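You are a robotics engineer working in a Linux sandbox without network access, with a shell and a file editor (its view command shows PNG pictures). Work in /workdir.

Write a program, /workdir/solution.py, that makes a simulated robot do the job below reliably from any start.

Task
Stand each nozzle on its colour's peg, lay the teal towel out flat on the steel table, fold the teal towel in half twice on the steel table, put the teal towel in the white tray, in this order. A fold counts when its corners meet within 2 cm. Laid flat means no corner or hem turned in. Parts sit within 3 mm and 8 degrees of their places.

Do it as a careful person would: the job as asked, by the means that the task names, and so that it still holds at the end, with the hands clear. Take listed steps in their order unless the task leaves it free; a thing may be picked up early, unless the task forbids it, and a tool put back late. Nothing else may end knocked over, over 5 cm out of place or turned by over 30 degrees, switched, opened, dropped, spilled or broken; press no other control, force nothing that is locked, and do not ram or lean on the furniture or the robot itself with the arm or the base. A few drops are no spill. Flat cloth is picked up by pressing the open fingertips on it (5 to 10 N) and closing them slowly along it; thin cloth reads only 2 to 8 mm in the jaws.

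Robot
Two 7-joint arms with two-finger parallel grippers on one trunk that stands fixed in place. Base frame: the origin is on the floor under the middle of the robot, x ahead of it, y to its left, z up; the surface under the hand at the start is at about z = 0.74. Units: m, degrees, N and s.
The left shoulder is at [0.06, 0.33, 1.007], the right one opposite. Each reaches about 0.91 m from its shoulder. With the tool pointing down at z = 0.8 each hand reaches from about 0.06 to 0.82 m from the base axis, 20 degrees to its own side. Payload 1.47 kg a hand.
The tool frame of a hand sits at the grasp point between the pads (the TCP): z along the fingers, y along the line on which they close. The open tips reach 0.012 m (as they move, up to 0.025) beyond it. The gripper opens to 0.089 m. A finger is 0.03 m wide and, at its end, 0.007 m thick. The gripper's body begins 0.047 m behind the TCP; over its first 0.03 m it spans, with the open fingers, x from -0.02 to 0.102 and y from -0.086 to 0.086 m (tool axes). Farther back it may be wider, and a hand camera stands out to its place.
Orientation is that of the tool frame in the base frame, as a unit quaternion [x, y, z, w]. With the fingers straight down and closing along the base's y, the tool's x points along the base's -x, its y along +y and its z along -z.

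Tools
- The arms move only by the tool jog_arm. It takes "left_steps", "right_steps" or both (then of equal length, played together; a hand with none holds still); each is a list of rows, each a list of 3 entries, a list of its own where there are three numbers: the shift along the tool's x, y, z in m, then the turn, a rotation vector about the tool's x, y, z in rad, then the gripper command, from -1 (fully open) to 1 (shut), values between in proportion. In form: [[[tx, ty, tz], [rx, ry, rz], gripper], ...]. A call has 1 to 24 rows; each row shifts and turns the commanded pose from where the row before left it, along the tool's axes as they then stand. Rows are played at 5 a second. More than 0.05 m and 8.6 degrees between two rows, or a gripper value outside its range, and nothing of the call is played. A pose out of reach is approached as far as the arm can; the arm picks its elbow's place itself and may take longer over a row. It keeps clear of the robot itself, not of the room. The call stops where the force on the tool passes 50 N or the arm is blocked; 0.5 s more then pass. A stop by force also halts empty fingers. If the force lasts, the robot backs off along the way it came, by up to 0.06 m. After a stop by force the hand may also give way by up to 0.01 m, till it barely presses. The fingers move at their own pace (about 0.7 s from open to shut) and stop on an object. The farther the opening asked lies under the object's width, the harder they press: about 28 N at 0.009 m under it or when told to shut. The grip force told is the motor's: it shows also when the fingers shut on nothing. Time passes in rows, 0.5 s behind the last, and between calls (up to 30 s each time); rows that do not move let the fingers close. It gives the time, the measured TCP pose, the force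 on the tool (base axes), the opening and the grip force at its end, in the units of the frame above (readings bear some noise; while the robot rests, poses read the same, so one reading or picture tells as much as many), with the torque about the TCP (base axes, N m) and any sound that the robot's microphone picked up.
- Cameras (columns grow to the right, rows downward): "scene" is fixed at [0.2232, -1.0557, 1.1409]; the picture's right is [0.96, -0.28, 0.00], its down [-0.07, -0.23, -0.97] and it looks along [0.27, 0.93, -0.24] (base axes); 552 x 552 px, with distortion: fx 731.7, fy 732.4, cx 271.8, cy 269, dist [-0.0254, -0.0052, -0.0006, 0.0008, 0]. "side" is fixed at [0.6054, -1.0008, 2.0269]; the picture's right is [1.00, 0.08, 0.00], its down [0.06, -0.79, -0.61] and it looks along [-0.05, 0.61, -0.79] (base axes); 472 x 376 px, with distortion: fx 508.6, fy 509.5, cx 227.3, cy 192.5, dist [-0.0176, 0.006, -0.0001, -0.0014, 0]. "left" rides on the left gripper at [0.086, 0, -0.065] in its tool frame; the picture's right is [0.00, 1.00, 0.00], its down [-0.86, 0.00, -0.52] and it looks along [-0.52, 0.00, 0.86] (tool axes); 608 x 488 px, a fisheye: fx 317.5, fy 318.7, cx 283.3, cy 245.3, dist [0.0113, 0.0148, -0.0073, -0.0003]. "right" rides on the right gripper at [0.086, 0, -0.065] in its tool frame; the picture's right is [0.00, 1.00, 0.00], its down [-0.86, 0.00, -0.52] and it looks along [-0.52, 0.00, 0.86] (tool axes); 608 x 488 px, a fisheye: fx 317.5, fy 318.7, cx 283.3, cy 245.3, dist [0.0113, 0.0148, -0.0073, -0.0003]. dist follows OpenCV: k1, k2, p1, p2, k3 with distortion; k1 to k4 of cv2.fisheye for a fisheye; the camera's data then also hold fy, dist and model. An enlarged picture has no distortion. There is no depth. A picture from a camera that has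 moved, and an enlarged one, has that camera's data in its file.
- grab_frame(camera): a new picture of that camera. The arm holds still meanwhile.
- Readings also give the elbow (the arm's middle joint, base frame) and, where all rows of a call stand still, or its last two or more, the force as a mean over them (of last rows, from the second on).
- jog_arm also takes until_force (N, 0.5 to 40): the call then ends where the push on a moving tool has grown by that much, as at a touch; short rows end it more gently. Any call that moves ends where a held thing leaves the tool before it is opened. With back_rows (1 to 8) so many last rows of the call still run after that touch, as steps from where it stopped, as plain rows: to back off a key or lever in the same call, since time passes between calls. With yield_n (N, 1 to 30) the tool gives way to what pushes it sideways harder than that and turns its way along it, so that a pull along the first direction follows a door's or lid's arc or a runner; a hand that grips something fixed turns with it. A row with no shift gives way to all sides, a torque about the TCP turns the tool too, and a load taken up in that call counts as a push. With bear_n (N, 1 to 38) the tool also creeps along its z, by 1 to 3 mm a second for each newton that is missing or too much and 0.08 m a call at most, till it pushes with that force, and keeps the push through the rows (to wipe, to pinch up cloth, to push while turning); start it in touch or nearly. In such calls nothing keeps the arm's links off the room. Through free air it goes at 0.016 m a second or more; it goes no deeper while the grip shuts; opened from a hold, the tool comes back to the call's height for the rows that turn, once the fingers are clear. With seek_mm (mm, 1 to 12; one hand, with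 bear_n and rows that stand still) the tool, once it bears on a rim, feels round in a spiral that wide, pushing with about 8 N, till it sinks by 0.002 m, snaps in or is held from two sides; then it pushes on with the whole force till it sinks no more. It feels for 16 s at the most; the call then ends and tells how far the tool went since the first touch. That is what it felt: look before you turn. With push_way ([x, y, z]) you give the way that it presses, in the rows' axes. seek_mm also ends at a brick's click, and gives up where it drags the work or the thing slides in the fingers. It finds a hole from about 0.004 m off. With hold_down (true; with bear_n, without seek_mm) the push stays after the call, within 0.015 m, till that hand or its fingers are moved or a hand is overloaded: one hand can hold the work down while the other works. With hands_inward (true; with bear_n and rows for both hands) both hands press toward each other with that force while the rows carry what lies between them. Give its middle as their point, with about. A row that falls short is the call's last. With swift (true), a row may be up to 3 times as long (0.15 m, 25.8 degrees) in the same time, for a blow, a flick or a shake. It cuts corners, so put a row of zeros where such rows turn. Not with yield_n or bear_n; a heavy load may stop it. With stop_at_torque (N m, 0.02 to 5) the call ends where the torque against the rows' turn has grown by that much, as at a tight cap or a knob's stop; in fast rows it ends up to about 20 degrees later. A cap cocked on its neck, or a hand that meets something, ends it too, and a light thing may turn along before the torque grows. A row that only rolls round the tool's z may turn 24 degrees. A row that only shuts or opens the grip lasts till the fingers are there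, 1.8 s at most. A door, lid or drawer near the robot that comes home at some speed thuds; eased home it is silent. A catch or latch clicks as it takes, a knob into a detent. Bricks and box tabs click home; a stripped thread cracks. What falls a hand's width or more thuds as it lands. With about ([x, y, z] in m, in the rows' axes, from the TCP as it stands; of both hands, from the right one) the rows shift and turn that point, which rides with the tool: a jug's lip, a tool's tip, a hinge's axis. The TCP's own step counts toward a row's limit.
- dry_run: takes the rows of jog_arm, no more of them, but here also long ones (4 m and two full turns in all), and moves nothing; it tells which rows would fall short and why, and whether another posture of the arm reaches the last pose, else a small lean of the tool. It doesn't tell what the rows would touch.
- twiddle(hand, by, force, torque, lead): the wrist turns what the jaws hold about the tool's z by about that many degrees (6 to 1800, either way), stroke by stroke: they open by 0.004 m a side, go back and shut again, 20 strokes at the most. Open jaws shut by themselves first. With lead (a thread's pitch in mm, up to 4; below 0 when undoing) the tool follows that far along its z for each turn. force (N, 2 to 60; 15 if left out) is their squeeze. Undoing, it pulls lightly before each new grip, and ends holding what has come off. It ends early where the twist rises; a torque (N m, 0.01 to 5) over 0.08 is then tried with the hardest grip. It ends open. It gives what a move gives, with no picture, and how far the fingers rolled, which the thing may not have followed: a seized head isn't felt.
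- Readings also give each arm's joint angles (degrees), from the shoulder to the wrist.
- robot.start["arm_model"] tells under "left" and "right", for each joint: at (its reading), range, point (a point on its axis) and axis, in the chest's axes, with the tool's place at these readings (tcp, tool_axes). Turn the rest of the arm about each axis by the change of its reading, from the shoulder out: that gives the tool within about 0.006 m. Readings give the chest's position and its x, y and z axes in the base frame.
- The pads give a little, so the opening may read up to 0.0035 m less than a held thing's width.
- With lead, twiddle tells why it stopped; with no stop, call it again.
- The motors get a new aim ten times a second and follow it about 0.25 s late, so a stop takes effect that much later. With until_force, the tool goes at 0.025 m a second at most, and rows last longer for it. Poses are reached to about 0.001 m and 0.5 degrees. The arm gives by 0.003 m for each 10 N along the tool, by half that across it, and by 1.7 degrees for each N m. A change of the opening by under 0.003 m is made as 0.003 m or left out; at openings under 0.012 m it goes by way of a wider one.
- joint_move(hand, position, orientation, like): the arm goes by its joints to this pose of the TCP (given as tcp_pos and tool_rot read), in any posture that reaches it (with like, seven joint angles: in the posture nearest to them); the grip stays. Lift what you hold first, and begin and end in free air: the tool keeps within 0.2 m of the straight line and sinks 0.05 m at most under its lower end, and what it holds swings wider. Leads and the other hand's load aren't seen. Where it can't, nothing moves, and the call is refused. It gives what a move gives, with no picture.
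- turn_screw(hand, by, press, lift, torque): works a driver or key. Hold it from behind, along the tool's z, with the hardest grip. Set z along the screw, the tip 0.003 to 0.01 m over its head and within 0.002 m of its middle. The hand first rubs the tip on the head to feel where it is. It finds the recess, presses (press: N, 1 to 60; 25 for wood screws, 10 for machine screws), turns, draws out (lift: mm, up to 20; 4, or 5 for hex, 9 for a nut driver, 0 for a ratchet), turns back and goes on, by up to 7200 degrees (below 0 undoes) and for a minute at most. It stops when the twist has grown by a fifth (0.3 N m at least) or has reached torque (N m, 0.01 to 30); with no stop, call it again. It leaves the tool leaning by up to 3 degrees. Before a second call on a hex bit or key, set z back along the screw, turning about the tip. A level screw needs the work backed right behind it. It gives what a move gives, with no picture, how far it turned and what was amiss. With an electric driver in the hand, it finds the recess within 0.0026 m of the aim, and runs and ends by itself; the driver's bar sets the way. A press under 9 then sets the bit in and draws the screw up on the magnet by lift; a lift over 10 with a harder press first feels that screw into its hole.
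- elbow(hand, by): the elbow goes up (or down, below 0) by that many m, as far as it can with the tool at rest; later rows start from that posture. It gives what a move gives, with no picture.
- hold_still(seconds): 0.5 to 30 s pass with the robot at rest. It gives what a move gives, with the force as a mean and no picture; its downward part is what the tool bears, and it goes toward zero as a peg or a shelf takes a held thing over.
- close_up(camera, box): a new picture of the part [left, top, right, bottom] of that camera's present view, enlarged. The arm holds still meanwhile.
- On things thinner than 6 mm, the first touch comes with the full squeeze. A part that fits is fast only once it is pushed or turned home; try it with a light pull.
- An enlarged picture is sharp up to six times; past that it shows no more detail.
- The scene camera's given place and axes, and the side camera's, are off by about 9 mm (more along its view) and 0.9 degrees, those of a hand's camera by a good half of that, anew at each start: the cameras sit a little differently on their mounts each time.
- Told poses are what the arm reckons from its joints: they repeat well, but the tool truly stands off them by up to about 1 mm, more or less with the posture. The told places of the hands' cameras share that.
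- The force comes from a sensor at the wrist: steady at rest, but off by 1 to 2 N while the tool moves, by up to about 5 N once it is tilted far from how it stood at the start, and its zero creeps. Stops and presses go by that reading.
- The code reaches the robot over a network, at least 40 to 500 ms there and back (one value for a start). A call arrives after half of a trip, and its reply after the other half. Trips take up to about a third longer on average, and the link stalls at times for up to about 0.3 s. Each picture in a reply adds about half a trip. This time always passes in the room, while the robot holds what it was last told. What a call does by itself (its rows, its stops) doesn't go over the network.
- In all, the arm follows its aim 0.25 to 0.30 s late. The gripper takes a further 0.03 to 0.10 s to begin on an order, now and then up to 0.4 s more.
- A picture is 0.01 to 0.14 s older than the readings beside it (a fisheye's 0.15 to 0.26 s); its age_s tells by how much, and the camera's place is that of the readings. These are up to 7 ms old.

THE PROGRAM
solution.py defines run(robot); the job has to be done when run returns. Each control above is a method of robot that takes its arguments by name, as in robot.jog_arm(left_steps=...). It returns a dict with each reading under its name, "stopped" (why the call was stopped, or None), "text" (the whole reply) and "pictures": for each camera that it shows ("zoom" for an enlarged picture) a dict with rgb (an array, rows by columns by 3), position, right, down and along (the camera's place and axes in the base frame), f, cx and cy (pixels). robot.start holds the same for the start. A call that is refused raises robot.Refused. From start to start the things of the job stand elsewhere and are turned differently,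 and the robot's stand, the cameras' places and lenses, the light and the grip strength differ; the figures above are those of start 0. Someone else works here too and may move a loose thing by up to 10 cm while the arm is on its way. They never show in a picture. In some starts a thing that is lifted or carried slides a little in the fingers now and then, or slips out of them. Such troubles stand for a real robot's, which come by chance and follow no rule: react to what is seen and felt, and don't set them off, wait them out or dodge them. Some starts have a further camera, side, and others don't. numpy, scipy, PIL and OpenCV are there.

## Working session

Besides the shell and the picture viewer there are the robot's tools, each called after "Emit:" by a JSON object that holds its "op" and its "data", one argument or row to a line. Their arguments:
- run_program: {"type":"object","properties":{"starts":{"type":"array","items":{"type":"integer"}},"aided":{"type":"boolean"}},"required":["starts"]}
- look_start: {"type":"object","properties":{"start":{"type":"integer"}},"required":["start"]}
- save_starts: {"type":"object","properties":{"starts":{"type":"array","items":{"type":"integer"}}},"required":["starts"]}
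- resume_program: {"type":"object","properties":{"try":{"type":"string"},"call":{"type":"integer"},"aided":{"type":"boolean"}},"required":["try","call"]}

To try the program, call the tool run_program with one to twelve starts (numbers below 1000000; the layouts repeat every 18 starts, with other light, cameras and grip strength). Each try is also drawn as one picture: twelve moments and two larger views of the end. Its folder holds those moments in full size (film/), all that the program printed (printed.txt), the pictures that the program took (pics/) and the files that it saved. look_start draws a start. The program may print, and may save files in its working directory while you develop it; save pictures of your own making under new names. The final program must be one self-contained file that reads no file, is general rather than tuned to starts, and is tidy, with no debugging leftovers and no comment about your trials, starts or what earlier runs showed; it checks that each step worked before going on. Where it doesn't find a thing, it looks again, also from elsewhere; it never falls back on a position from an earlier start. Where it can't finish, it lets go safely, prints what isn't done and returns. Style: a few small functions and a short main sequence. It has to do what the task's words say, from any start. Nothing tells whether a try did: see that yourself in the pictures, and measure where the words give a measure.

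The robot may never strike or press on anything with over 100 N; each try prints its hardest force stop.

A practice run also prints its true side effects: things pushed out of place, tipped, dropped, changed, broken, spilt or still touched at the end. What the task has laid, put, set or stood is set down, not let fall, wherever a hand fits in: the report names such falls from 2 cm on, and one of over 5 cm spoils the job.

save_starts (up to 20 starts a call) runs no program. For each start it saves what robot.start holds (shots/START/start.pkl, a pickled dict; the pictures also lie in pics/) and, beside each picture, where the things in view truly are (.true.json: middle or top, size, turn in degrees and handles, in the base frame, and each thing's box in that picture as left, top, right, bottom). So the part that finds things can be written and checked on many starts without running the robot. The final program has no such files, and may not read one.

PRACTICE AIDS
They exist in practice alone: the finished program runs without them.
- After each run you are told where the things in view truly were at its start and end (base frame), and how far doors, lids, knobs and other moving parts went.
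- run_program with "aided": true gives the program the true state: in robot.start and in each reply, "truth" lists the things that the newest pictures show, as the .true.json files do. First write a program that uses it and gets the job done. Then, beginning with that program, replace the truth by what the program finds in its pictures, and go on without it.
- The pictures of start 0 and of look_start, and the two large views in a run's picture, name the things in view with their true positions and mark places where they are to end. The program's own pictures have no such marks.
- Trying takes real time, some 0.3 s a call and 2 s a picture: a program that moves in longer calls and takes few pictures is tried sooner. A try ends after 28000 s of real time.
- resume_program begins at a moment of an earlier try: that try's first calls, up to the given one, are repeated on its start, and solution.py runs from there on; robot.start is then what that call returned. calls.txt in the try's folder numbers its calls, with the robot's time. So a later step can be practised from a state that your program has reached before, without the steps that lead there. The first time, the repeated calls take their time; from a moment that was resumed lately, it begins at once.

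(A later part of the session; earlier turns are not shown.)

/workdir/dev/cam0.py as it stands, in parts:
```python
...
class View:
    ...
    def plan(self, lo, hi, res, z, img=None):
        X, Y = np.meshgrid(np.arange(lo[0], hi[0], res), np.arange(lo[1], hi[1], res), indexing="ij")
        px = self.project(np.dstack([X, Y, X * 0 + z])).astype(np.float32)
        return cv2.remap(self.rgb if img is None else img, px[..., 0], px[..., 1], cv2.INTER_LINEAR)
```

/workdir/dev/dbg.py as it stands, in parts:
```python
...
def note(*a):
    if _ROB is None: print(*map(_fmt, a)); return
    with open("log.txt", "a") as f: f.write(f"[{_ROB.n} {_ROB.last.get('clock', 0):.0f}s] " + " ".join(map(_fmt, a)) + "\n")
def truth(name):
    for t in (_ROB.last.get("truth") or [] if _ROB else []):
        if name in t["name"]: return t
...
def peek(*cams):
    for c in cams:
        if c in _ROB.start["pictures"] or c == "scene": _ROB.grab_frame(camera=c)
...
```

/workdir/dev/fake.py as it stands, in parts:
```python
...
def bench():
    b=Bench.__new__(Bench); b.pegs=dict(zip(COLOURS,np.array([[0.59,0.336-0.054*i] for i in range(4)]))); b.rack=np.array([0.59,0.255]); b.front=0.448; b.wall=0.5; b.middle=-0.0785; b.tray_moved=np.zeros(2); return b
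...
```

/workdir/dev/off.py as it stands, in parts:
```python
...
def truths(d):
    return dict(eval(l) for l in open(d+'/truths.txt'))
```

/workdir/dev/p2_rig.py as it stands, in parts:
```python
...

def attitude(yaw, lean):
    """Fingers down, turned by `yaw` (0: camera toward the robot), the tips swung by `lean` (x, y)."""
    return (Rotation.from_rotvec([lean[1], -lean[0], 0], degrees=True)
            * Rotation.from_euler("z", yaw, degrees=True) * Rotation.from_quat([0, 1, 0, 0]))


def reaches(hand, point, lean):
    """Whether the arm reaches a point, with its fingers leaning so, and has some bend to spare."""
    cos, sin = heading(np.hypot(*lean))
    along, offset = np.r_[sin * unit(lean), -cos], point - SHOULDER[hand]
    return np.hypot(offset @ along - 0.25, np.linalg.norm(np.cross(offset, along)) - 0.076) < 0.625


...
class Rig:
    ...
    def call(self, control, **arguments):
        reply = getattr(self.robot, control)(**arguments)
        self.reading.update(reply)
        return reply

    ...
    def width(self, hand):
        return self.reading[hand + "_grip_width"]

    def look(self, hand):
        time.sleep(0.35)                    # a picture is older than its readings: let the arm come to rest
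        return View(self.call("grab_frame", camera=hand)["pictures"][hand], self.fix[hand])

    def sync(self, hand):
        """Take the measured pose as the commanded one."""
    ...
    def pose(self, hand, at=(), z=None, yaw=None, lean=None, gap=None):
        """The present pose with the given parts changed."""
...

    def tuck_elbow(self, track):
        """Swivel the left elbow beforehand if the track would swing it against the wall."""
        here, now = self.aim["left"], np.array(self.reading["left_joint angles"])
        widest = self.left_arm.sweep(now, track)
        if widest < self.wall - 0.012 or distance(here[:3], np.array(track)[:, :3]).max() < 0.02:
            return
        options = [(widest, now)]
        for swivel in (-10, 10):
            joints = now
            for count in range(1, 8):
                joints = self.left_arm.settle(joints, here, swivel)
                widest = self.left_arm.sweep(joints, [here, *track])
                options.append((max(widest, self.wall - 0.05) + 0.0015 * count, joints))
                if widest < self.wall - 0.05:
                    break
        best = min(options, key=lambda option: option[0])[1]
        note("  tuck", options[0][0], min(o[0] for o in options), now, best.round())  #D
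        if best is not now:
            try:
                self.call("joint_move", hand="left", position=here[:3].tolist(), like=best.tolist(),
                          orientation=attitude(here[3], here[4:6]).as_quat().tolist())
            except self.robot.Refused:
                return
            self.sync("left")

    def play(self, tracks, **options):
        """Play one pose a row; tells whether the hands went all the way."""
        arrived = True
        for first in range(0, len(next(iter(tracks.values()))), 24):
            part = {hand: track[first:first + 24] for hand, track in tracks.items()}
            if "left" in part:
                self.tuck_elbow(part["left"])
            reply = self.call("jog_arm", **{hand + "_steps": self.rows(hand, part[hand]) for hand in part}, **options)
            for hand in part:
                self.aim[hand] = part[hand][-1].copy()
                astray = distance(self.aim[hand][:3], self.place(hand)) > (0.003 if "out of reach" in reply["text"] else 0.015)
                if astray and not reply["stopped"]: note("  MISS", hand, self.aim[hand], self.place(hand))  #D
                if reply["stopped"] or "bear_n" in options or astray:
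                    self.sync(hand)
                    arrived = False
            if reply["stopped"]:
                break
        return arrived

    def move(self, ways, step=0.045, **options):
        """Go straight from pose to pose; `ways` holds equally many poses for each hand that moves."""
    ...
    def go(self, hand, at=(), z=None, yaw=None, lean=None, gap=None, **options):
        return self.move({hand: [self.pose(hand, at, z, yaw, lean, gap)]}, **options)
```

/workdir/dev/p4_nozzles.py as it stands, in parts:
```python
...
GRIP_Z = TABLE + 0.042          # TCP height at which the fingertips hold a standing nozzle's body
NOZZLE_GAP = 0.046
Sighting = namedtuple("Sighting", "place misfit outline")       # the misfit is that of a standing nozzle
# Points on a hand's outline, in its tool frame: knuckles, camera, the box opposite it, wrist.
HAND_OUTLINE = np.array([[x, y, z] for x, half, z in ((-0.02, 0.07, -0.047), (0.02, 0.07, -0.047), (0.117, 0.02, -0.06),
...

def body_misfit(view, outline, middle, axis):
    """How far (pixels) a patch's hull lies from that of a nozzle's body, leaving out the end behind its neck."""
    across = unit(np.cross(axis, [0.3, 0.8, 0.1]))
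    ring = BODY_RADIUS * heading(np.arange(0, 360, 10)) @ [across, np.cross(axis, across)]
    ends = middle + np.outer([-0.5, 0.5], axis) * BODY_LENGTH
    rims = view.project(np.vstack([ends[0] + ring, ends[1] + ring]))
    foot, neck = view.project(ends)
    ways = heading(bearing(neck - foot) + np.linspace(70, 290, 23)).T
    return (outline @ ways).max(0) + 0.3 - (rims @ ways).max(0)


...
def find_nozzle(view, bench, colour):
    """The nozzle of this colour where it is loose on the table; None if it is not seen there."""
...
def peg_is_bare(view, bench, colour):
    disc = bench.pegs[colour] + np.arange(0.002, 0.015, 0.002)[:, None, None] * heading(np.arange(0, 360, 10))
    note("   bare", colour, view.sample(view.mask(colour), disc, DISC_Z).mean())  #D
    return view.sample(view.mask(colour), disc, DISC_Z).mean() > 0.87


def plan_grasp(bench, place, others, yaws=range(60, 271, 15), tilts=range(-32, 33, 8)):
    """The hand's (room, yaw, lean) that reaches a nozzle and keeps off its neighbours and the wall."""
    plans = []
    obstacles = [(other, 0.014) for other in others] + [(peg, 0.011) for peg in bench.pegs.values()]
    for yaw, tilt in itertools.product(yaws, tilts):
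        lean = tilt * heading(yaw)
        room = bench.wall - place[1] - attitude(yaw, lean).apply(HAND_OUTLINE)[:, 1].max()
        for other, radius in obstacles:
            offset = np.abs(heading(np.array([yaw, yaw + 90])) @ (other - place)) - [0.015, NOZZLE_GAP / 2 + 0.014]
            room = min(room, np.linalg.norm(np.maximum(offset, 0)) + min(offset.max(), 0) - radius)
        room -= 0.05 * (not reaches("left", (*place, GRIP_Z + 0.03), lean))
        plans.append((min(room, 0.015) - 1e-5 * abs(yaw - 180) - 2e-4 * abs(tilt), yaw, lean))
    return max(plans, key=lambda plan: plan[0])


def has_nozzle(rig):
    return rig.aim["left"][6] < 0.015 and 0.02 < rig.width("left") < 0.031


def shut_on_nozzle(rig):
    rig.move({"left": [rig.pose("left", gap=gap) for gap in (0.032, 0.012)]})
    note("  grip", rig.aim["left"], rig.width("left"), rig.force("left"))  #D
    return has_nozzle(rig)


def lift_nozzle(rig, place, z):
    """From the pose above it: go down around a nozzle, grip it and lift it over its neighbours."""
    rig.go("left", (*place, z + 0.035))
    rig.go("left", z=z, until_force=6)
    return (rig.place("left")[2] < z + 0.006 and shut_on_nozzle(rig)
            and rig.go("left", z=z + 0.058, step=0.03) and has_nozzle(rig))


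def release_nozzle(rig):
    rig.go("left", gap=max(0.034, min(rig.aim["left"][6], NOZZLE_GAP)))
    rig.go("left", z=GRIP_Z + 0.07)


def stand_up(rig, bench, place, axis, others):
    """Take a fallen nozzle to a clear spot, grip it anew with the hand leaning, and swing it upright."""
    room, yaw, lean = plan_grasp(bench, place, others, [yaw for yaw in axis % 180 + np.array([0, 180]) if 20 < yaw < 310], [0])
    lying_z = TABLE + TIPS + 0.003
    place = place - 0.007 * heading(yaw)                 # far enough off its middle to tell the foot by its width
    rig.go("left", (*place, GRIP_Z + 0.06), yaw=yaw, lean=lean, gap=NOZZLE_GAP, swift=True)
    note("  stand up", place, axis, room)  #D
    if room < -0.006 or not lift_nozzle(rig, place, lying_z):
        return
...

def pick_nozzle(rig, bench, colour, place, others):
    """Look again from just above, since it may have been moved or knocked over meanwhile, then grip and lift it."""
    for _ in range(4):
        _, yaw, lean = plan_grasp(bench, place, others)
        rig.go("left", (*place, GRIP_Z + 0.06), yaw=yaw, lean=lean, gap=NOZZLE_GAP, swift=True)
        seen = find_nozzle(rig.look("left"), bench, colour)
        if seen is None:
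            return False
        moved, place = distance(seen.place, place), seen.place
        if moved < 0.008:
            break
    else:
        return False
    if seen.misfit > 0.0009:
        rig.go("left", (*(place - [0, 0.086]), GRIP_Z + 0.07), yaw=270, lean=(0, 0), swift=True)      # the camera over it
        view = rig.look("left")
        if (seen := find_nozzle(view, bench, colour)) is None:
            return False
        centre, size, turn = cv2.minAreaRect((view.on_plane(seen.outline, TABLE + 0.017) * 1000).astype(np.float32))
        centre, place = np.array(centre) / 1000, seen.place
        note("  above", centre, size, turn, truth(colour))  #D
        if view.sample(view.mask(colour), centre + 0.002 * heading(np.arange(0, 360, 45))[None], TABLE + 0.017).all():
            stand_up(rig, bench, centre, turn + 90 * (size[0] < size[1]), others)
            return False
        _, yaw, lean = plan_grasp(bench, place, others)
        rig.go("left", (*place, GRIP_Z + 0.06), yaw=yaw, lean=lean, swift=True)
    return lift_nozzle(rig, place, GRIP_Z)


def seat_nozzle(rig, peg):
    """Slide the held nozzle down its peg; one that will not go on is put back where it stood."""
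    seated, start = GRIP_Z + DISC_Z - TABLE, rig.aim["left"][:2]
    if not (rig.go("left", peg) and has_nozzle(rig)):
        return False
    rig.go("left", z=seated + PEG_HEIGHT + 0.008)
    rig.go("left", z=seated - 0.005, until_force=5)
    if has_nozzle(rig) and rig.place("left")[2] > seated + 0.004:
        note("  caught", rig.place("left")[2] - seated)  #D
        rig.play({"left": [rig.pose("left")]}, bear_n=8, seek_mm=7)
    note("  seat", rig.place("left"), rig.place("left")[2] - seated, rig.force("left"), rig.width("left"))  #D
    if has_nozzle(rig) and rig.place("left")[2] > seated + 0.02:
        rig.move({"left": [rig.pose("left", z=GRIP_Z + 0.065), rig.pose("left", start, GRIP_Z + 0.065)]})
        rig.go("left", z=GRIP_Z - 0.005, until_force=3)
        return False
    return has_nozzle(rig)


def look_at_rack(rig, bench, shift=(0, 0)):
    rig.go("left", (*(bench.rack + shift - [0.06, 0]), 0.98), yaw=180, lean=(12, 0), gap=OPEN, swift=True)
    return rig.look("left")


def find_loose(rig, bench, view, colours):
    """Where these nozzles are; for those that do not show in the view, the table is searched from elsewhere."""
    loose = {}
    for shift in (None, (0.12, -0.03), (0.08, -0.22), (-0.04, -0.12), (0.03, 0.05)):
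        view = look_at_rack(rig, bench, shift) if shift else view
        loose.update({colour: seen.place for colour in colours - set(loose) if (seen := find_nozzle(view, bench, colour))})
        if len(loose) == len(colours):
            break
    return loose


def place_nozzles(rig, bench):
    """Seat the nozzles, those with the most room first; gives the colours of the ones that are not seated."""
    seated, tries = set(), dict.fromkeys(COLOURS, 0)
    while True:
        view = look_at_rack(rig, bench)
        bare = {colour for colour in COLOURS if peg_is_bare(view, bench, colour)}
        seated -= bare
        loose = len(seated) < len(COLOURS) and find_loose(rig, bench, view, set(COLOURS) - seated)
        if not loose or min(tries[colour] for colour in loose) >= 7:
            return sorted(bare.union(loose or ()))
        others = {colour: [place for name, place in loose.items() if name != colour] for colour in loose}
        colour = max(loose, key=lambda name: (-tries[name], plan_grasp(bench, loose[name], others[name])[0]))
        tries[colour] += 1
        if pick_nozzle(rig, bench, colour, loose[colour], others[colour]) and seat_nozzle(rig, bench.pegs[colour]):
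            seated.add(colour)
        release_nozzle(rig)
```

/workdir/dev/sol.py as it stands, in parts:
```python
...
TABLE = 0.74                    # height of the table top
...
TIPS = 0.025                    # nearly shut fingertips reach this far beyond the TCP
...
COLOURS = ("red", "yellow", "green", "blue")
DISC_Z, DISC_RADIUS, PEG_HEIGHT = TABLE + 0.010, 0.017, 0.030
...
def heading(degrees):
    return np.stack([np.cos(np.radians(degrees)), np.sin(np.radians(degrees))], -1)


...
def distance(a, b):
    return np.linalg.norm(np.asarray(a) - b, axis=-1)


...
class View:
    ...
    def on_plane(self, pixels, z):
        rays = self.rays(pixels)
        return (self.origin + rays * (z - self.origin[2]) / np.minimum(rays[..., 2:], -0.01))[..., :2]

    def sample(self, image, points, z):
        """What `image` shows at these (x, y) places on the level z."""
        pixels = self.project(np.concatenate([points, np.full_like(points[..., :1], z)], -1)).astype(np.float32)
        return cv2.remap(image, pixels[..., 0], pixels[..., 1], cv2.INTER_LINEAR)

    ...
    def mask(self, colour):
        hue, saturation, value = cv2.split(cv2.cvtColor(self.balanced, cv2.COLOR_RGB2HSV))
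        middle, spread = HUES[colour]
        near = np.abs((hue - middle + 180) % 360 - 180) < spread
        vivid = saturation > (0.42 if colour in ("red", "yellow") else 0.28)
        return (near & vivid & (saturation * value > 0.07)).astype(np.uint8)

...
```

```bash
cd /workdir/runs && grep -v "bare\|find" 025_start54/log.txt | cut -c1-200 | head -70; python - <<EOF
import ast
l=open('025_start62/truths.txt').readlines()
for t in ast.literal_eval(l[0])[1]: print(t)
EOF
```

```text
[0 0s] VARIANT {offset:0.015 slack:0.03 in:0 inset:0.03 lays:0 shake:True seed:8}
[13 20s] calib 21 5 rms mm 0.1161 fix [0.8942,-3.1805,-1.965,2.0767,0.8315,3.3358,-1.3744,5.2516,4.1859,3.5147,-0.1331,-0.9369] pegs [0.5908,0.3347,0.5906,0.2811,0.5904,0.2274,0.5902,0.1737]
[20 31s]   grip [0.688,0.1132,0.782,180.0,-0.0,0.0,0.012] 0.0216 [0.5,0.3,-0.1]
[24 38s]   seat [0.5909,0.2816,0.7918] -0.0002 [0.6,0.2,0.0] 0.0216
[33 51s]   grip [0.5008,0.32,0.782,180.0,-0.0,0.0,0.012] 0.0216 [0.2,-0.2,-0.2]
[44 68s]   grip [0.5077,0.2222,0.782,180.0,-0.0,0.0,0.012] 0.0213 [0.1,-0.4,-0.3]
[54 83s]   grip [0.4985,0.1305,0.782,240.0,-0.0,-0.0,0.012] 0.0216 [0.1,0.0,0.0]
[58 90s]   seat [0.5905,0.1743,0.7916] -0.0004 [0.1,-0.5,0.2] 0.0216
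[67 102s]   grip [0.5408,0.2857,0.782,180.0,-0.0,0.0,0.012] 0.0213 [0.2,-0.3,1.9]
[76 113s]   above [0.4926,0.1642] [20.8526,24.6127] 6.0252 {name:red flow nozzle centre:[0.491,0.167,0.752] size:[0.028,0.028,0.044] yaw:-8. tilt:97 foot_top_z:[0.731,0.774]}
[77 116s]   stand up [0.4933,0.1572] 96.0252 0.0142
[80 122s]   grip [0.4933,0.1572,0.768,96.0252,-0.0,0.0,0.012] 0.0219 [0.1,-0.1,-0.3]
[82 128s]   tuck 0.4822 0.4487 [8.9,7.6,-3.0,133.5,0.7,38.7,95.5] [43.0,10.0,-37.0,133.0,9.0,39.0,89.0]
[89 139s]   grip [0.5005,0.2915,0.7711,270.0,0.0,-32.0,0.012] 0.0213 [-0.1,-0.9,-0.8]
[95 148s]   tuck 0.4862 0.4517 [65.1,32.2,-38.2,113.1,-30.1,72.8,134.2] [92.0,61.0,-72.0,114.0,5.0,66.0,107.0]
[98 152s]   tuck 0.5133 0.4442 [132.4,12.8,-125.3,126.1,11.4,50.1,0.9] [120.0,18.0,-115.0,126.0,20.0,52.0,-5.0]
[103 158s]   above [0.5145,0.3328] [20.9174,24.6457] 30.5693 {name:green flow nozzle centre:[0.513,0.333,0.752] size:[0.028,0.028,0.044] yaw:4. tilt:97 foot_top_z:[0.733,0.772]}
[104 162s]   stand up [0.518,0.3268] 120.5693 0.0144
[107 167s]   grip [0.518,0.3268,0.768,120.5693,-0.0,0.0,0.012] 0.0273 [-0.3,-0.3,0.0]
[115 182s]   grip [0.5005,0.2575,0.7684,270.0,0.0,56.0,0.012] 0.0213 [0.2,0.3,0.2]
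[121 190s]   tuck 0.512 0.4427 [52.2,19.3,-64.0,127.7,55.2,65.9,44.3] [56.0,24.0,-70.0,127.0,59.0,70.0,42.0]
[124 194s]   tuck 0.4843 0.475 [72.6,-9.5,-68.3,131.1,6.3,44.9,37.8] [24.0,-4.0,-21.0,131.0,17.0,46.0,30.0]
[129 202s]   above [0.5176,0.2523] [24.0019,30.432] 61.2319 {name:red flow nozzle centre:[0.518,0.253,0.766] size:[0.028,0.028,0.044] yaw:-119. tilt:33 foot_top_z:[0.739,0.793]}
[130 205s]   stand up [0.5237,0.249] 151.2319 -0.0022
[133 210s]   grip [0.5237,0.249,0.768,151.2319,-0.0,0.0,0.012] 0.0281 [-0.2,0.2,-0.3]
[141 223s]   grip [0.5005,0.2575,0.7684,270.0,0.0,56.0,0.012] 0.0216 [0.5,0.1,0.7]
[153 241s]   above [0.5015,0.2883] [20.6551,24.4188] 0.7769 {name:green flow nozzle centre:[0.5,0.288,0.752] size:[0.028,0.028,0.044] yaw:157. tilt:97 foot_top_z:[0.732,0.772]}
[154 244s]   stand up [0.5016,0.2813] 90.7769 0.0141
[157 249s]   grip [0.5016,0.2813,0.768,90.7769,-0.0,0.0,0.012] 0.0267 [0.0,-0.8,-0.3]
[165 264s]   grip [0.5005,0.2575,0.7684,270.0,0.0,56.0,0.012] 0.0213 [0.1,0.2,0.3]
[177 281s]   above [0.5505,0.1527] [20.8592,24.7738] 3.3817 {name:red flow nozzle centre:[0.549,0.153,0.752] size:[0.028,0.028,0.044] yaw:-172. tilt:97 foot_top_z:[0.73,0.774]}
[178 285s]   stand up [0.5509,0.1457] 93.3817 -0.0065
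[187 297s]   grip [0.4988,0.2766,0.782,180.0,-0.0,0.0,0.012] 0.0213 [-0.2,-0.1,0.0]
[191 304s]   seat [0.5896,0.2273,0.7917] -0.0003 [-1.3,0.2,-0.1] 0.0213
[199 313s]   above [0.5507,0.1527] [20.7709,24.773] 1.7151 {name:red flow nozzle centre:[0.549,0.153,0.752] size:[0.028,0.028,0.044] yaw:-172. tilt:97 foot_top_z:[0.73,0.774]}
[200 317s]   stand up [0.5509,0.1457] 91.7151 -0.0061
[208 328s]   above [0.5507,0.1527] [20.73,24.9121] 1.9315 {name:red flow nozzle centre:[0.549,0.153,0.752] size:[0.028,0.028,0.044] yaw:-172. tilt:97 foot_top_z:[0.73,0.774]}
[209 331s]   stand up [0.551,0.1457] 91.9315 -0.0063
[217 341s]   above [0.5504,0.1528] [20.6029,24.9757] 2.2092 {name:red flow nozzle centre:[0.549,0.153,0.752] size:[0.028,0.028,0.044] yaw:-172. tilt:97 foot_top_z:[0.73,0.774]}
[218 344s]   stand up [0.5507,0.1458] 92.2092 -0.0063
{'name': 'red flow nozzle', 'centre': [0.389, 0.36, 0.762], 'size': [0.028, 0.028, 0.044], 'yaw': -161.0, 'tilt': 0, 'foot_top_z': [0.74, 0.784]}
{'name': 'yellow flow nozzle', 'centre': [0.467, 0.163, 0.762], 'size': [0.028, 0.028, 0.044], 'yaw': 143.0, 'tilt': 0, 'foot_top_z': [0.74, 0.784]}
{'name': 'green flow nozzle', 'centre': [0.467, 0.485, 0.762], 'size': [0.028, 0.028, 0.044], 'yaw': -126.0, 'tilt': 0, 'foot_top_z': [0.74, 0.784]}
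{'name': 'blue flow nozzle', 'centre': [0.417, 0.454, 0.762], 'size': [0.028, 0.028, 0.044], 'yaw': 87.0, 'tilt': 0, 'foot_top_z': [0.74, 0.784]}
{'name': 'teal towel', 'centre': [0.587, 0.005, 0.761], 'corners': [[0.668, -0.056, 0.769], [0.596, 0.12, 0.745], [0.495, -0.013, 0.755], [0.545, -0.133, 0.741]], 'top_z': 0.819, 'own_corners': [[0.543, -0.003, 0.741], [0.545, -0.133, 0.741], [0.636, -0.086, 0.742], [0.531, 0.056, 0.752]], 'lies_open': 0.26}
{'name': 'steel table', 'top': [0.635, 0.0, 0.74], 'size': [1.044, 0.574], 'yaw': -90.0}
{'name': 'white tray', 'top': [0.515, -0.315, 0.744], 'size': [0.232, 0.262], 'yaw': -90.0}
{'name': 'white tray', 'centre': [0.515, -0.315, 0.752], 'size': [0.24, 0.27, 0.024], 'yaw': -90.0, 'tilt': 0, 'foot_top_z': [0.74, 0.764]}
{'name': 'bench multimeter range knob', 'centre': [0.529, -0.588, 0.949], 'handles': [[0.529, -0.589, 0.949]], 'moves': 'turns', 'axis': [0.0, -1.0, 0.0], 'pivot': [0.529, -0.599, 0.949], 'now': 0.0, 'shut_open': [0.0, 180.0]}
{'name': 'cordless soldering iron', 'centre': [0.302, -0.63, 0.909], 'size': [0.185, 0.021, 0.018], 'yaw': -6.0, 'tilt': 0, 'foot_top_z': [0.9, 0.918]}
```

```bash
cd /workdir/runs && sed -n '84,100p;116,124p' 025_start54/trace.txt | cut -c1-250; grep -c . 025_start54/trace.txt; grep -n "blocked" 025_start54/trace.txt | cut -c1-600
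```

```text
84 jog_arm t=131.6 w=184 {left_steps:2} l:[0.5005,0.2839,0.7782] F[-0.1,-0.5,-0.8] g0.0219/19.3 e[0.1779,0.2719,1.2739] q[38.3,16.9,-31.4,134.1,16.3,32.4,84.0]
85 jog_arm t=133.3 w=186 {left_steps:1 until_force:3} l:[0.5004,0.284,0.7678] F[0.3,-0.2,-0.4] g0.0216/19.7 e[0.184,0.2678,1.27] q[37.5,18.6,-30.3,134.1,18.1,31.0,82.7] STOP stopped in row 1 (left hand): the force on the tool changed by as much as wa
86 jog_arm t=134.6 w=188 {left_steps:1} l:[0.5013,0.2835,0.7679] F[0.1,-0.4,-0.3] g0.0356/0.8 e[0.1849,0.268,1.2701] q[37.4,18.8,-30.2,133.8,18.1,31.1,82.7]
87 jog_arm t=136.9 w=190 {left_steps:7} l:[0.5009,0.2898,0.7709] F[0.0,-0.7,-0.9] g0.0356/0.1 e[0.2119,0.3169,1.262] q[11.1,21.1,-18.5,128.8,54.2,50.1,40.6]
88 grab_frame t=136.9 w=192 {camera:scene}  T[[0.592,-0.059,0.741],[0.521,-0.165,0.741],[0.639,-0.17,0.764],[0.765,0.013,0.741]] 0.34
89 jog_arm t=138.9 w=194 {left_steps:2} l:[0.5011,0.2905,0.7707] F[-0.1,-0.9,-0.8] g0.0213/19.2 e[0.2119,0.3169,1.262] q[11.1,21.1,-18.5,128.9,54.2,50.2,40.7]
90 jog_arm t=142.6 w=201 {left_steps:13} l:[0.5013,0.2562,0.7883] F[0.1,0.0,-0.5] g0.0213/19.6 e[0.191,0.1448,1.2] q[62.3,40.9,-35.3,112.0,-27.4,66.4,137.0]
91 jog_arm t=144.0 w=203 {left_steps:1 until_force:3} l:[0.501,0.2567,0.7821] F[0.4,0.3,-0.3] g0.0213/19.2 e[0.193,0.144,1.197] q[62.1,41.6,-35.1,112.1,-27.2,65.8,137.3] STOP stopped in row 1 (left hand): the force on the tool changed by as much as w
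92 grab_frame t=144.0 w=204 {camera:scene}  T[[0.592,-0.059,0.741],[0.521,-0.165,0.741],[0.639,-0.17,0.764],[0.765,0.013,0.741]] 0.34
93 jog_arm t=145.7 w=206 {left_steps:1} l:[0.5011,0.2565,0.7822] F[0.3,0.2,-0.1] g0.0397/0.2 e[0.193,0.144,1.197] q[62.1,41.6,-35.1,112.1,-27.2,65.8,137.3]
94 jog_arm t=146.8 w=207 {left_steps:1} l:[0.5011,0.2565,0.7822] F[0.4,0.3,0.0] g0.0397/0.1 e[0.193,0.144,1.197] q[62.1,41.6,-35.1,112.1,-27.2,65.8,137.3]
95 jog_arm t=148.0 w=208 {left_steps:2} l:[0.4999,0.2571,0.8522] F[0.5,0.4,-0.4] g0.0397/0.1 e[0.1699,0.1701,1.233] q[65.1,32.2,-38.2,113.1,-30.1,72.8,134.2]
96 joint_move t=149.8 w=210 {hand:left position:[0.501,0.2567,0.852] like:[91.5811,60.5136,-71.7194,114.2482,5.2515,65.9073,107.0926] orientation:[-0.6229,-0.6259,-0.3309,0.3329]} l:[0.5017,0.2568,0.8527] F[0.3,-0.1,0.0] g0.0397/0.2 e[0.1029,0.0671,1
97 jog_arm t=152.1 w=212 {left_steps:7 swift:True} l:[0.5301,0.2539,0.9787] F[-0.1,-0.4,-0.8] g0.0888/0.1 e[0.0682,0.2751,1.2991] q[132.4,12.8,-125.3,126.1,11.4,50.1,0.9]
98 grab_frame t=152.1 w=214 {camera:left}  T[[0.592,-0.059,0.741],[0.521,-0.165,0.741],[0.639,-0.17,0.764],[0.765,0.013,0.741]] 0.34
99 joint_move t=154.4 w=216 {hand:left position:[0.5305,0.2542,0.98] like:[120.308,18.4864,-115.2673,125.7515,19.9018,51.6547,-5.3485] orientation:[-0.9945,0.,-0.1045,0.]} l:[0.5304,0.2542,0.9796] F[-0.1,-0.2,-0.4] g0.0888/0.0 e[0.0639,0.233,1.2881] 
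100 jog_arm t=156.2 w=217 {left_steps:4 swift:True} l:[0.513,0.3356,0.8423] F[0.0,-0.3,-0.5] g0.0464/0.0 e[0.1529,0.229,1.271] q[68.6,22.7,-71.5,128.9,29.9,47.7,22.2]
116 jog_arm t=185.1 w=265 {left_steps:13} l:[0.5007,0.291,0.7949] F[-0.3,-1.0,-1.4] g0.0213/19.4 e[0.2079,0.2389,1.2491] q[46.2,29.4,-57.5,127.4,65.3,66.0,35.8]
117 jog_arm t=186.4 w=268 {left_steps:1 until_force:3} l:[0.5005,0.2919,0.7909] F[0.2,-0.6,-1.5] g0.0213/19.5 e[0.2109,0.239,1.2472] q[45.6,29.8,-56.9,127.5,65.8,65.7,35.3] STOP stopped in row 1 (left hand): the force on the tool changed by as much a
118 grab_frame t=186.4 w=269 {camera:scene}  T[[0.592,-0.059,0.741],[0.521,-0.165,0.741],[0.639,-0.17,0.764],[0.765,0.013,0.741]] 0.34
119 jog_arm t=188.1 w=271 {left_steps:1} l:[0.5005,0.2919,0.7909] F[0.2,-0.6,-1.0] g0.0397/0.2 e[0.2109,0.239,1.2472] q[45.6,29.8,-56.9,127.4,65.8,65.7,35.3]
120 jog_arm t=189.2 w=272 {left_steps:1} l:[0.5005,0.2919,0.7909] F[0.1,-0.5,-0.9] g0.0397/0.1 e[0.2109,0.239,1.2472] q[45.6,29.8,-56.9,127.4,65.8,65.7,35.3]
121 jog_arm t=190.5 w=273 {left_steps:2} l:[0.5002,0.291,0.8521] F[-0.4,-1.1,-1.2] g0.0397/0.0 e[0.1699,0.265,1.276] q[52.2,19.3,-64.0,127.7,55.2,65.9,44.3]
122 joint_move t=191.7 w=275 {hand:left position:[0.5005,0.2919,0.852] like:[56.3915,23.6399,-69.6703,127.0726,58.586,69.5917,42.2221] orientation:[-0.6797,-0.6797,0.1949,-0.1949]} l:[0.5008,0.2923,0.8519] F[0.1,-0.6,-1.1] g0.0397/0.0 e[0.1731,0.255,
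123 jog_arm t=193.5 w=276 {left_steps:6 swift:True} l:[0.5177,0.267,0.9245] F[-0.2,-0.3,-0.5] g0.0807/0.1 e[0.0979,0.3728,1.2991] q[72.6,-9.5,-68.3,131.1,6.3,44.9,37.8] STOP stopped in row 5 (left hand): the arm was blocked (forearm on something outs
124 grab_frame t=193.5 w=279 {camera:left}  T[[0.592,-0.059,0.741],[0.521,-0.165,0.741],[0.639,-0.17,0.764],[0.765,0.013,0.741]] 0.34
225
123:123 jog_arm t=193.5 w=276 {left_steps:6 swift:True} l:[0.5177,0.267,0.9245] F[-0.2,-0.3,-0.5] g0.0807/0.1 e[0.0979,0.3728,1.2991] q[72.6,-9.5,-68.3,131.1,6.3,44.9,37.8] STOP stopped in row 5 (left hand): the arm was blocked (forearm on something outside); the commanded pose is now the measured one | the left forearm leant on something, up to 19 N | stops so far: 1 | stopped in row 5 (left hand): the arm was blocked (forearm on something outside); the commanded pose is now the measured one
```

```bash
cd /workdir/dev && mkdir -p old3 && cp p*.py dbg.py old3/ && python - <<'EOF'
import re
def sub(f, a, b, n=1):
    s = open(f).read(); assert s.count(a) >= 1, (f, a); open(f, 'w').write(s.replace(a, b) if n == 0 else s.replace(a, b, n))

# ---- rig: wall guard and repose
sub('p2_rig.py', '''def attitude(yaw, lean):''', '''# Points on a hand's outline, in its tool frame: fingertips, knuckles, camera, the box opposite it, wrist.
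HAND_OUTLINE = np.array([[x, y, z] for x, half, z in (
    (-0.015, 0.035, TIPS), (0.015, 0.035, TIPS), (-0.02, 0.07, -0.047), (0.02, 0.07, -0.047), (0.117, 0.02, -0.06),
    (-0.062, 0.03, -0.085), (-0.05, 0.05, -0.17), (0.05, 0.05, -0.17), (-0.08, 0.08, -0.25), (0.08, 0.08, -0.25))
    for y in (-half, half)])


def attitude(yaw, lean):''')
sub('p2_rig.py', '''        if best is not now:
            try:
                self.call("joint_move", hand="left", position=here[:3].tolist(), like=best.tolist(),
                          orientation=attitude(here[3], here[4:6]).as_quat().tolist())
            except self.robot.Refused:
                return
            self.sync("left")
''', '''        if best is not now:
            self.repose("left", here, best)

    def off_wall(self, pose):
        """The left hand's pose, shifted as far as it takes to keep the hand off the wall."""
        excess = pose[1] + attitude(pose[3], pose[4:6]).apply(HAND_OUTLINE)[:, 1].max() - (self.wall - 0.002)
        if excess > 0: note("  wall", excess, pose)  #D
        return np.r_[pose[0], pose[1] - max(excess, 0), pose[2:]]
''')
sub('p2_rig.py', '''    def tuck_elbow(self, track):''', '''    def repose(self, hand, pose, joints):
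        """Go to a pose in the posture nearest to these joint angles, if the arm can."""
        try:
            self.call("joint_move", hand=hand, position=pose[:3].tolist(), like=list(map(float, joints)),
                      orientation=attitude(pose[3], pose[4:6]).as_quat().tolist())
        except self.robot.Refused:
            return
        self.sync(hand)

    def tuck_elbow(self, track):''')
sub('p2_rig.py', '''                self.tuck_elbow(part["left"])
''', '''                part["left"] = [self.off_wall(pose) for pose in part["left"]]
                self.tuck_elbow(part["left"])
''')

# ---- nozzles
s = open('p4_nozzles.py').read()
s = s[:s.index('# Points on a hand')] + s[s.index('\n\ndef body_misfit'):]
s = s.replace('NOZZLE_GAP = 0.046\n', 'LYING_Z = TABLE + TIPS + 0.003  # and that for one that has fallen over\nNOZZLE_GAP = 0.046\n')
a, b = s.index('def plan_grasp'), s.index('def has_nozzle')
s = s[:a] + '''def plan_grasp(bench, place, others, z=GRIP_Z, gap=NOZZLE_GAP, yaws=range(60, 271, 15), tilts=range(-32, 33, 8)):
    """The hand's (room, yaw, lean) that reaches a nozzle and keeps off its neighbours, the rack and the wall."""
    plans = []
    obstacles = [(other, 0.014) for other in others] + [(peg, 0.011 if z >= GRIP_Z else 0.02) for peg in bench.pegs.values()]
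    for yaw, tilt in itertools.product(yaws, tilts):
        lean = tilt * heading(yaw)
        outline = attitude(yaw, lean).apply(HAND_OUTLINE) + (*place, z)
        room, body = bench.wall - outline[:, 1].max(), outline[4:]
        for other, radius in obstacles:
            offset = np.abs(heading(np.array([yaw, yaw + 90])) @ (other - place)) - [0.015, gap / 2 + 0.014]
            room = min(room, np.linalg.norm(np.maximum(offset, 0)) + min(offset.max(), 0) - radius,
                       np.maximum(distance(body[:, :2], other) - 0.03, body[:, 2] - TABLE - 0.055).min())
        room -= 0.05 * (not reaches("left", (*place, z + 0.03), lean))
        plans.append((min(room, 0.015) - 1e-5 * abs(yaw - 180) - 2e-4 * abs(tilt), yaw, lean))
    return max(plans, key=lambda plan: plan[0])


''' + s[b:]
a, b = s.index('def stand_up'), s.index('def pick_nozzle')
s = s[:a] + '''def clear_spot(bench, others):
    """A place beside the rack where the hand has room to lean both ways."""
    x = min(bench.rack[0] + np.array([-0.09, 0.09]), key=lambda x: abs(x - 0.52))
    spots = [np.array([x, bench.wall - off]) for off in (0.22, 0.25, 0.28, 0.31)]
    return max(spots, key=lambda spot: min([0.075, *(distance(spot, other) for other in others)]))


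def bring_out(rig, bench, place, others):
    """Take a fallen nozzle out of a tight place, by whatever grip there is room for."""
    room, yaw, lean = plan_grasp(bench, place, others, LYING_Z, 0.062)
    z = LYING_Z + 0.0002 * np.linalg.norm(lean)
    note("  bring out", place, room, yaw, lean)  #D
    rig.go("left", (*(place - 0.01 * np.sin(np.radians(lean))), GRIP_Z + 0.06), yaw=yaw, lean=lean, gap=0.062, swift=True)
    rig.go("left", z=z + 0.035)
    rig.go("left", z=z, until_force=6)
    shut_on_nozzle(rig)
    peek("scene")  #D
    if rig.width("left") > 0.015 and rig.go("left", z=z + 0.058, step=0.03) and rig.go("left", clear_spot(bench, others)):
        rig.go("left", z=z + 0.02)
        rig.go("left", z=z, until_force=3)
    rig.go("left", gap=0.062)
    rig.go("left", z=GRIP_Z + 0.07)


def stand_up(rig, bench, place, axis, others):
    """Take a fallen nozzle to a clear spot, grip it anew with the hand leaning, and swing it upright."""
    aside = 0.007                                        # a grip so far off its middle tells the foot by its width
    room, yaw, lean = max((plan_grasp(bench, place - aside * heading(yaw), others, LYING_Z, 0.04, [yaw], [0])
                           for yaw in axis % 180 + np.array([0, 180]) if 20 < yaw < 310), key=lambda plan: plan[0])
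    note("  stand up", place, axis, room)  #D
    if room < -0.002:
        return bring_out(rig, bench, place, others)
    rig.go("left", (*(place - aside * heading(yaw)), GRIP_Z + 0.06), yaw=yaw, lean=lean, gap=0.04, swift=True)
    if not lift_nozzle(rig, place - aside * heading(yaw), LYING_Z):
        return
    tilts = (56, -32) if rig.width("left") > 0.025 else (-32, 56)
    x, y = clear_spot(bench, others)

    def leaning(tilt, height, gap):
        cos, sin = heading(tilt)
        return rig.pose("left", (x, y + 0.002 - TIPS * sin, TABLE + height + TIPS * cos), yaw=270, lean=(0, tilt), gap=gap)

    if not (rig.go("left", (x, y + aside), yaw=270) and has_nozzle(rig)):
        return
    rig.tuck_elbow([leaning(tilt, 0.03, 0) for way in ((0, tilts[0]), tilts) for tilt in np.linspace(*way, 8)])
    rig.go("left", z=LYING_Z + 0.01)
    rig.go("left", z=LYING_Z - 0.002, until_force=3)
    rig.go("left", gap=0.036)
    rig.move({"left": [leaning(tilt, 0.002 + 0.015 * abs(heading(tilt)[1]), 0.036) for tilt in np.linspace(0, tilts[0], 8)[1:]]})
    peek("scene")  #D
    if shut_on_nozzle(rig):
        rig.move({"left": [leaning(tilt, 0.034, 0.012) for tilt in np.linspace(*tilts, 7)]})
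        rig.move({"left": [leaning(tilts[1], 0.014, 0.012)]}, until_force=3)
        peek("scene")  #D
    rig.go("left", gap=0.04)
    rig.go("left", z=GRIP_Z + 0.13)
    rig.repose("left", rig.pose("left", (x, y - 0.03, 0.95), yaw=180, lean=(0, 0)), ELBOW_IN)


''' + s[b:]
s = s.replace('NOZZLE_GAP = 0.046\n', 'NOZZLE_GAP = 0.046\nELBOW_IN = (15, 12, -12, 130, 5, 40, 5)     # joint angles of the left arm, well away from the wall\n')
a, b = s.index('def pick_nozzle'), s.index('def seat_nozzle')
s = s[:a] + '''def pick_nozzle(rig, bench, colour, place, others):
    """Look again from just above, as it may have been moved or knocked over, and lift it; gives where it stood, or None."""
    for _ in range(4):
        _, yaw, lean = plan_grasp(bench, place, others)
        rig.go("left", (*place, GRIP_Z + 0.06), yaw=yaw, lean=lean, gap=NOZZLE_GAP, swift=True)
        seen = find_nozzle(rig.look("left"), bench, colour)
        if seen is None:
            return None
        moved, place = distance(seen.place, place), seen.place
        if moved < 0.008:
            break
    else:
        return None
    if seen.misfit > 0.0009:
        rig.go("left", (*(place - [0, 0.086]), GRIP_Z + 0.07), yaw=270, lean=(0, 0), swift=True)      # the camera over it
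        view = rig.look("left")
        if (seen := find_nozzle(view, bench, colour)) is None:
            return None
        centre, size, turn = cv2.minAreaRect((view.on_plane(seen.outline, TABLE + 0.017) * 1000).astype(np.float32))
        centre, place = np.array(centre) / 1000, seen.place
        note("  above", centre, size, turn, truth(colour))  #D
        if view.sample(view.mask(colour), centre + 0.002 * heading(np.arange(0, 360, 45))[None], TABLE + 0.017).all():
            return stand_up(rig, bench, centre, turn + 90 * (size[0] < size[1]), others)
        _, yaw, lean = plan_grasp(bench, place, others)
        rig.go("left", (*place, GRIP_Z + 0.06), yaw=yaw, lean=lean, swift=True)
    return place if lift_nozzle(rig, place, GRIP_Z) else None


''' + s[b:]
s = s.replace('''def seat_nozzle(rig, peg):
    """Slide the held nozzle down its peg; one that will not go on is put back where it stood."""
    seated, start = GRIP_Z + DISC_Z - TABLE, rig.aim["left"][:2]
    if not (rig.go("left", peg) and has_nozzle(rig)):''', '''def seat_nozzle(rig, place, peg):
    """Slide the nozzle, lifted from `place`, down its peg; one that will not go on is put back."""
    seated, start = GRIP_Z + DISC_Z - TABLE, rig.aim["left"][:2]
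    if not (rig.go("left", start + peg - place) and has_nozzle(rig)):''')
s = s.replace('''    rig.go("left", z=z, until_force=6)
    return (rig.place''', '''    rig.go("left", z=z, until_force=6)
    return (rig.place''')
s = s.replace('loose.update({colour: seen.place for', 'loose.update({colour: seen for')
s = s.replace('"""Where these nozzles are; for', '"""Sightings of these nozzles; for')
a = s.index('def place_nozzles')
s = s[:a] + '''def place_nozzles(rig, bench):
    """Seat the nozzles, standing ones with the most room first; gives the colours of those that are not seated."""
    seated, tries = set(), dict.fromkeys(COLOURS, 0)
    while True:
        view = look_at_rack(rig, bench)
        bare = {colour for colour in COLOURS if peg_is_bare(view, bench, colour)}
        seated -= bare
        loose = len(seated) < len(COLOURS) and find_loose(rig, bench, view, set(COLOURS) - seated)
        if not loose or min(tries[colour] for colour in loose) >= 12:
            return sorted(bare.union(loose or ()))
        others = {colour: [seen.place for name, seen in loose.items() if name != colour] for colour in loose}
        colour = min(loose, key=lambda name: (tries[name] // 3 + 2 * (loose[name].misfit > 0.0012),
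                                              -plan_grasp(bench, loose[name].place, others[name])[0]))
        tries[colour] += 1
        place = pick_nozzle(rig, bench, colour, loose[colour].place, others[colour])
        if place is not None and seat_nozzle(rig, place, bench.pegs[colour]):
            seated.add(colour)
        release_nozzle(rig)


'''
s = s.replace('''    rig.go("left", z=GRIP_Z + 0.07)


def clear_spot''', '''    rig.go("left", z=max(rig.aim["left"][2], GRIP_Z + 0.07))


def clear_spot''')
open('p4_nozzles.py', 'w').write(s)
EOF
grep -h "find" ../runs/02[2-5]_start*/log.txt | python -c "
import sys,re
st=[];ly=[]
for l in sys.stdin:
    m=re.search(r'\[\[\[.*?\],([\d.]+)\]\] \[[\d.]+,[-\d.]+,([\d.]+)\]',l)
    if m: (st if float(m.group(2))>0.757 else ly).append(float(m.group(1)))
import numpy as np
print(len(st),np.percentile(st,[50,90,97,99,100]),len(ly),np.percentile(ly,[0,5,20,50,100]))"
```

```text
185 [0.0006   0.0009   0.001748 0.002264 0.0027  ] 47 [0.0012 0.0013 0.0015 0.0017 0.0024]
```

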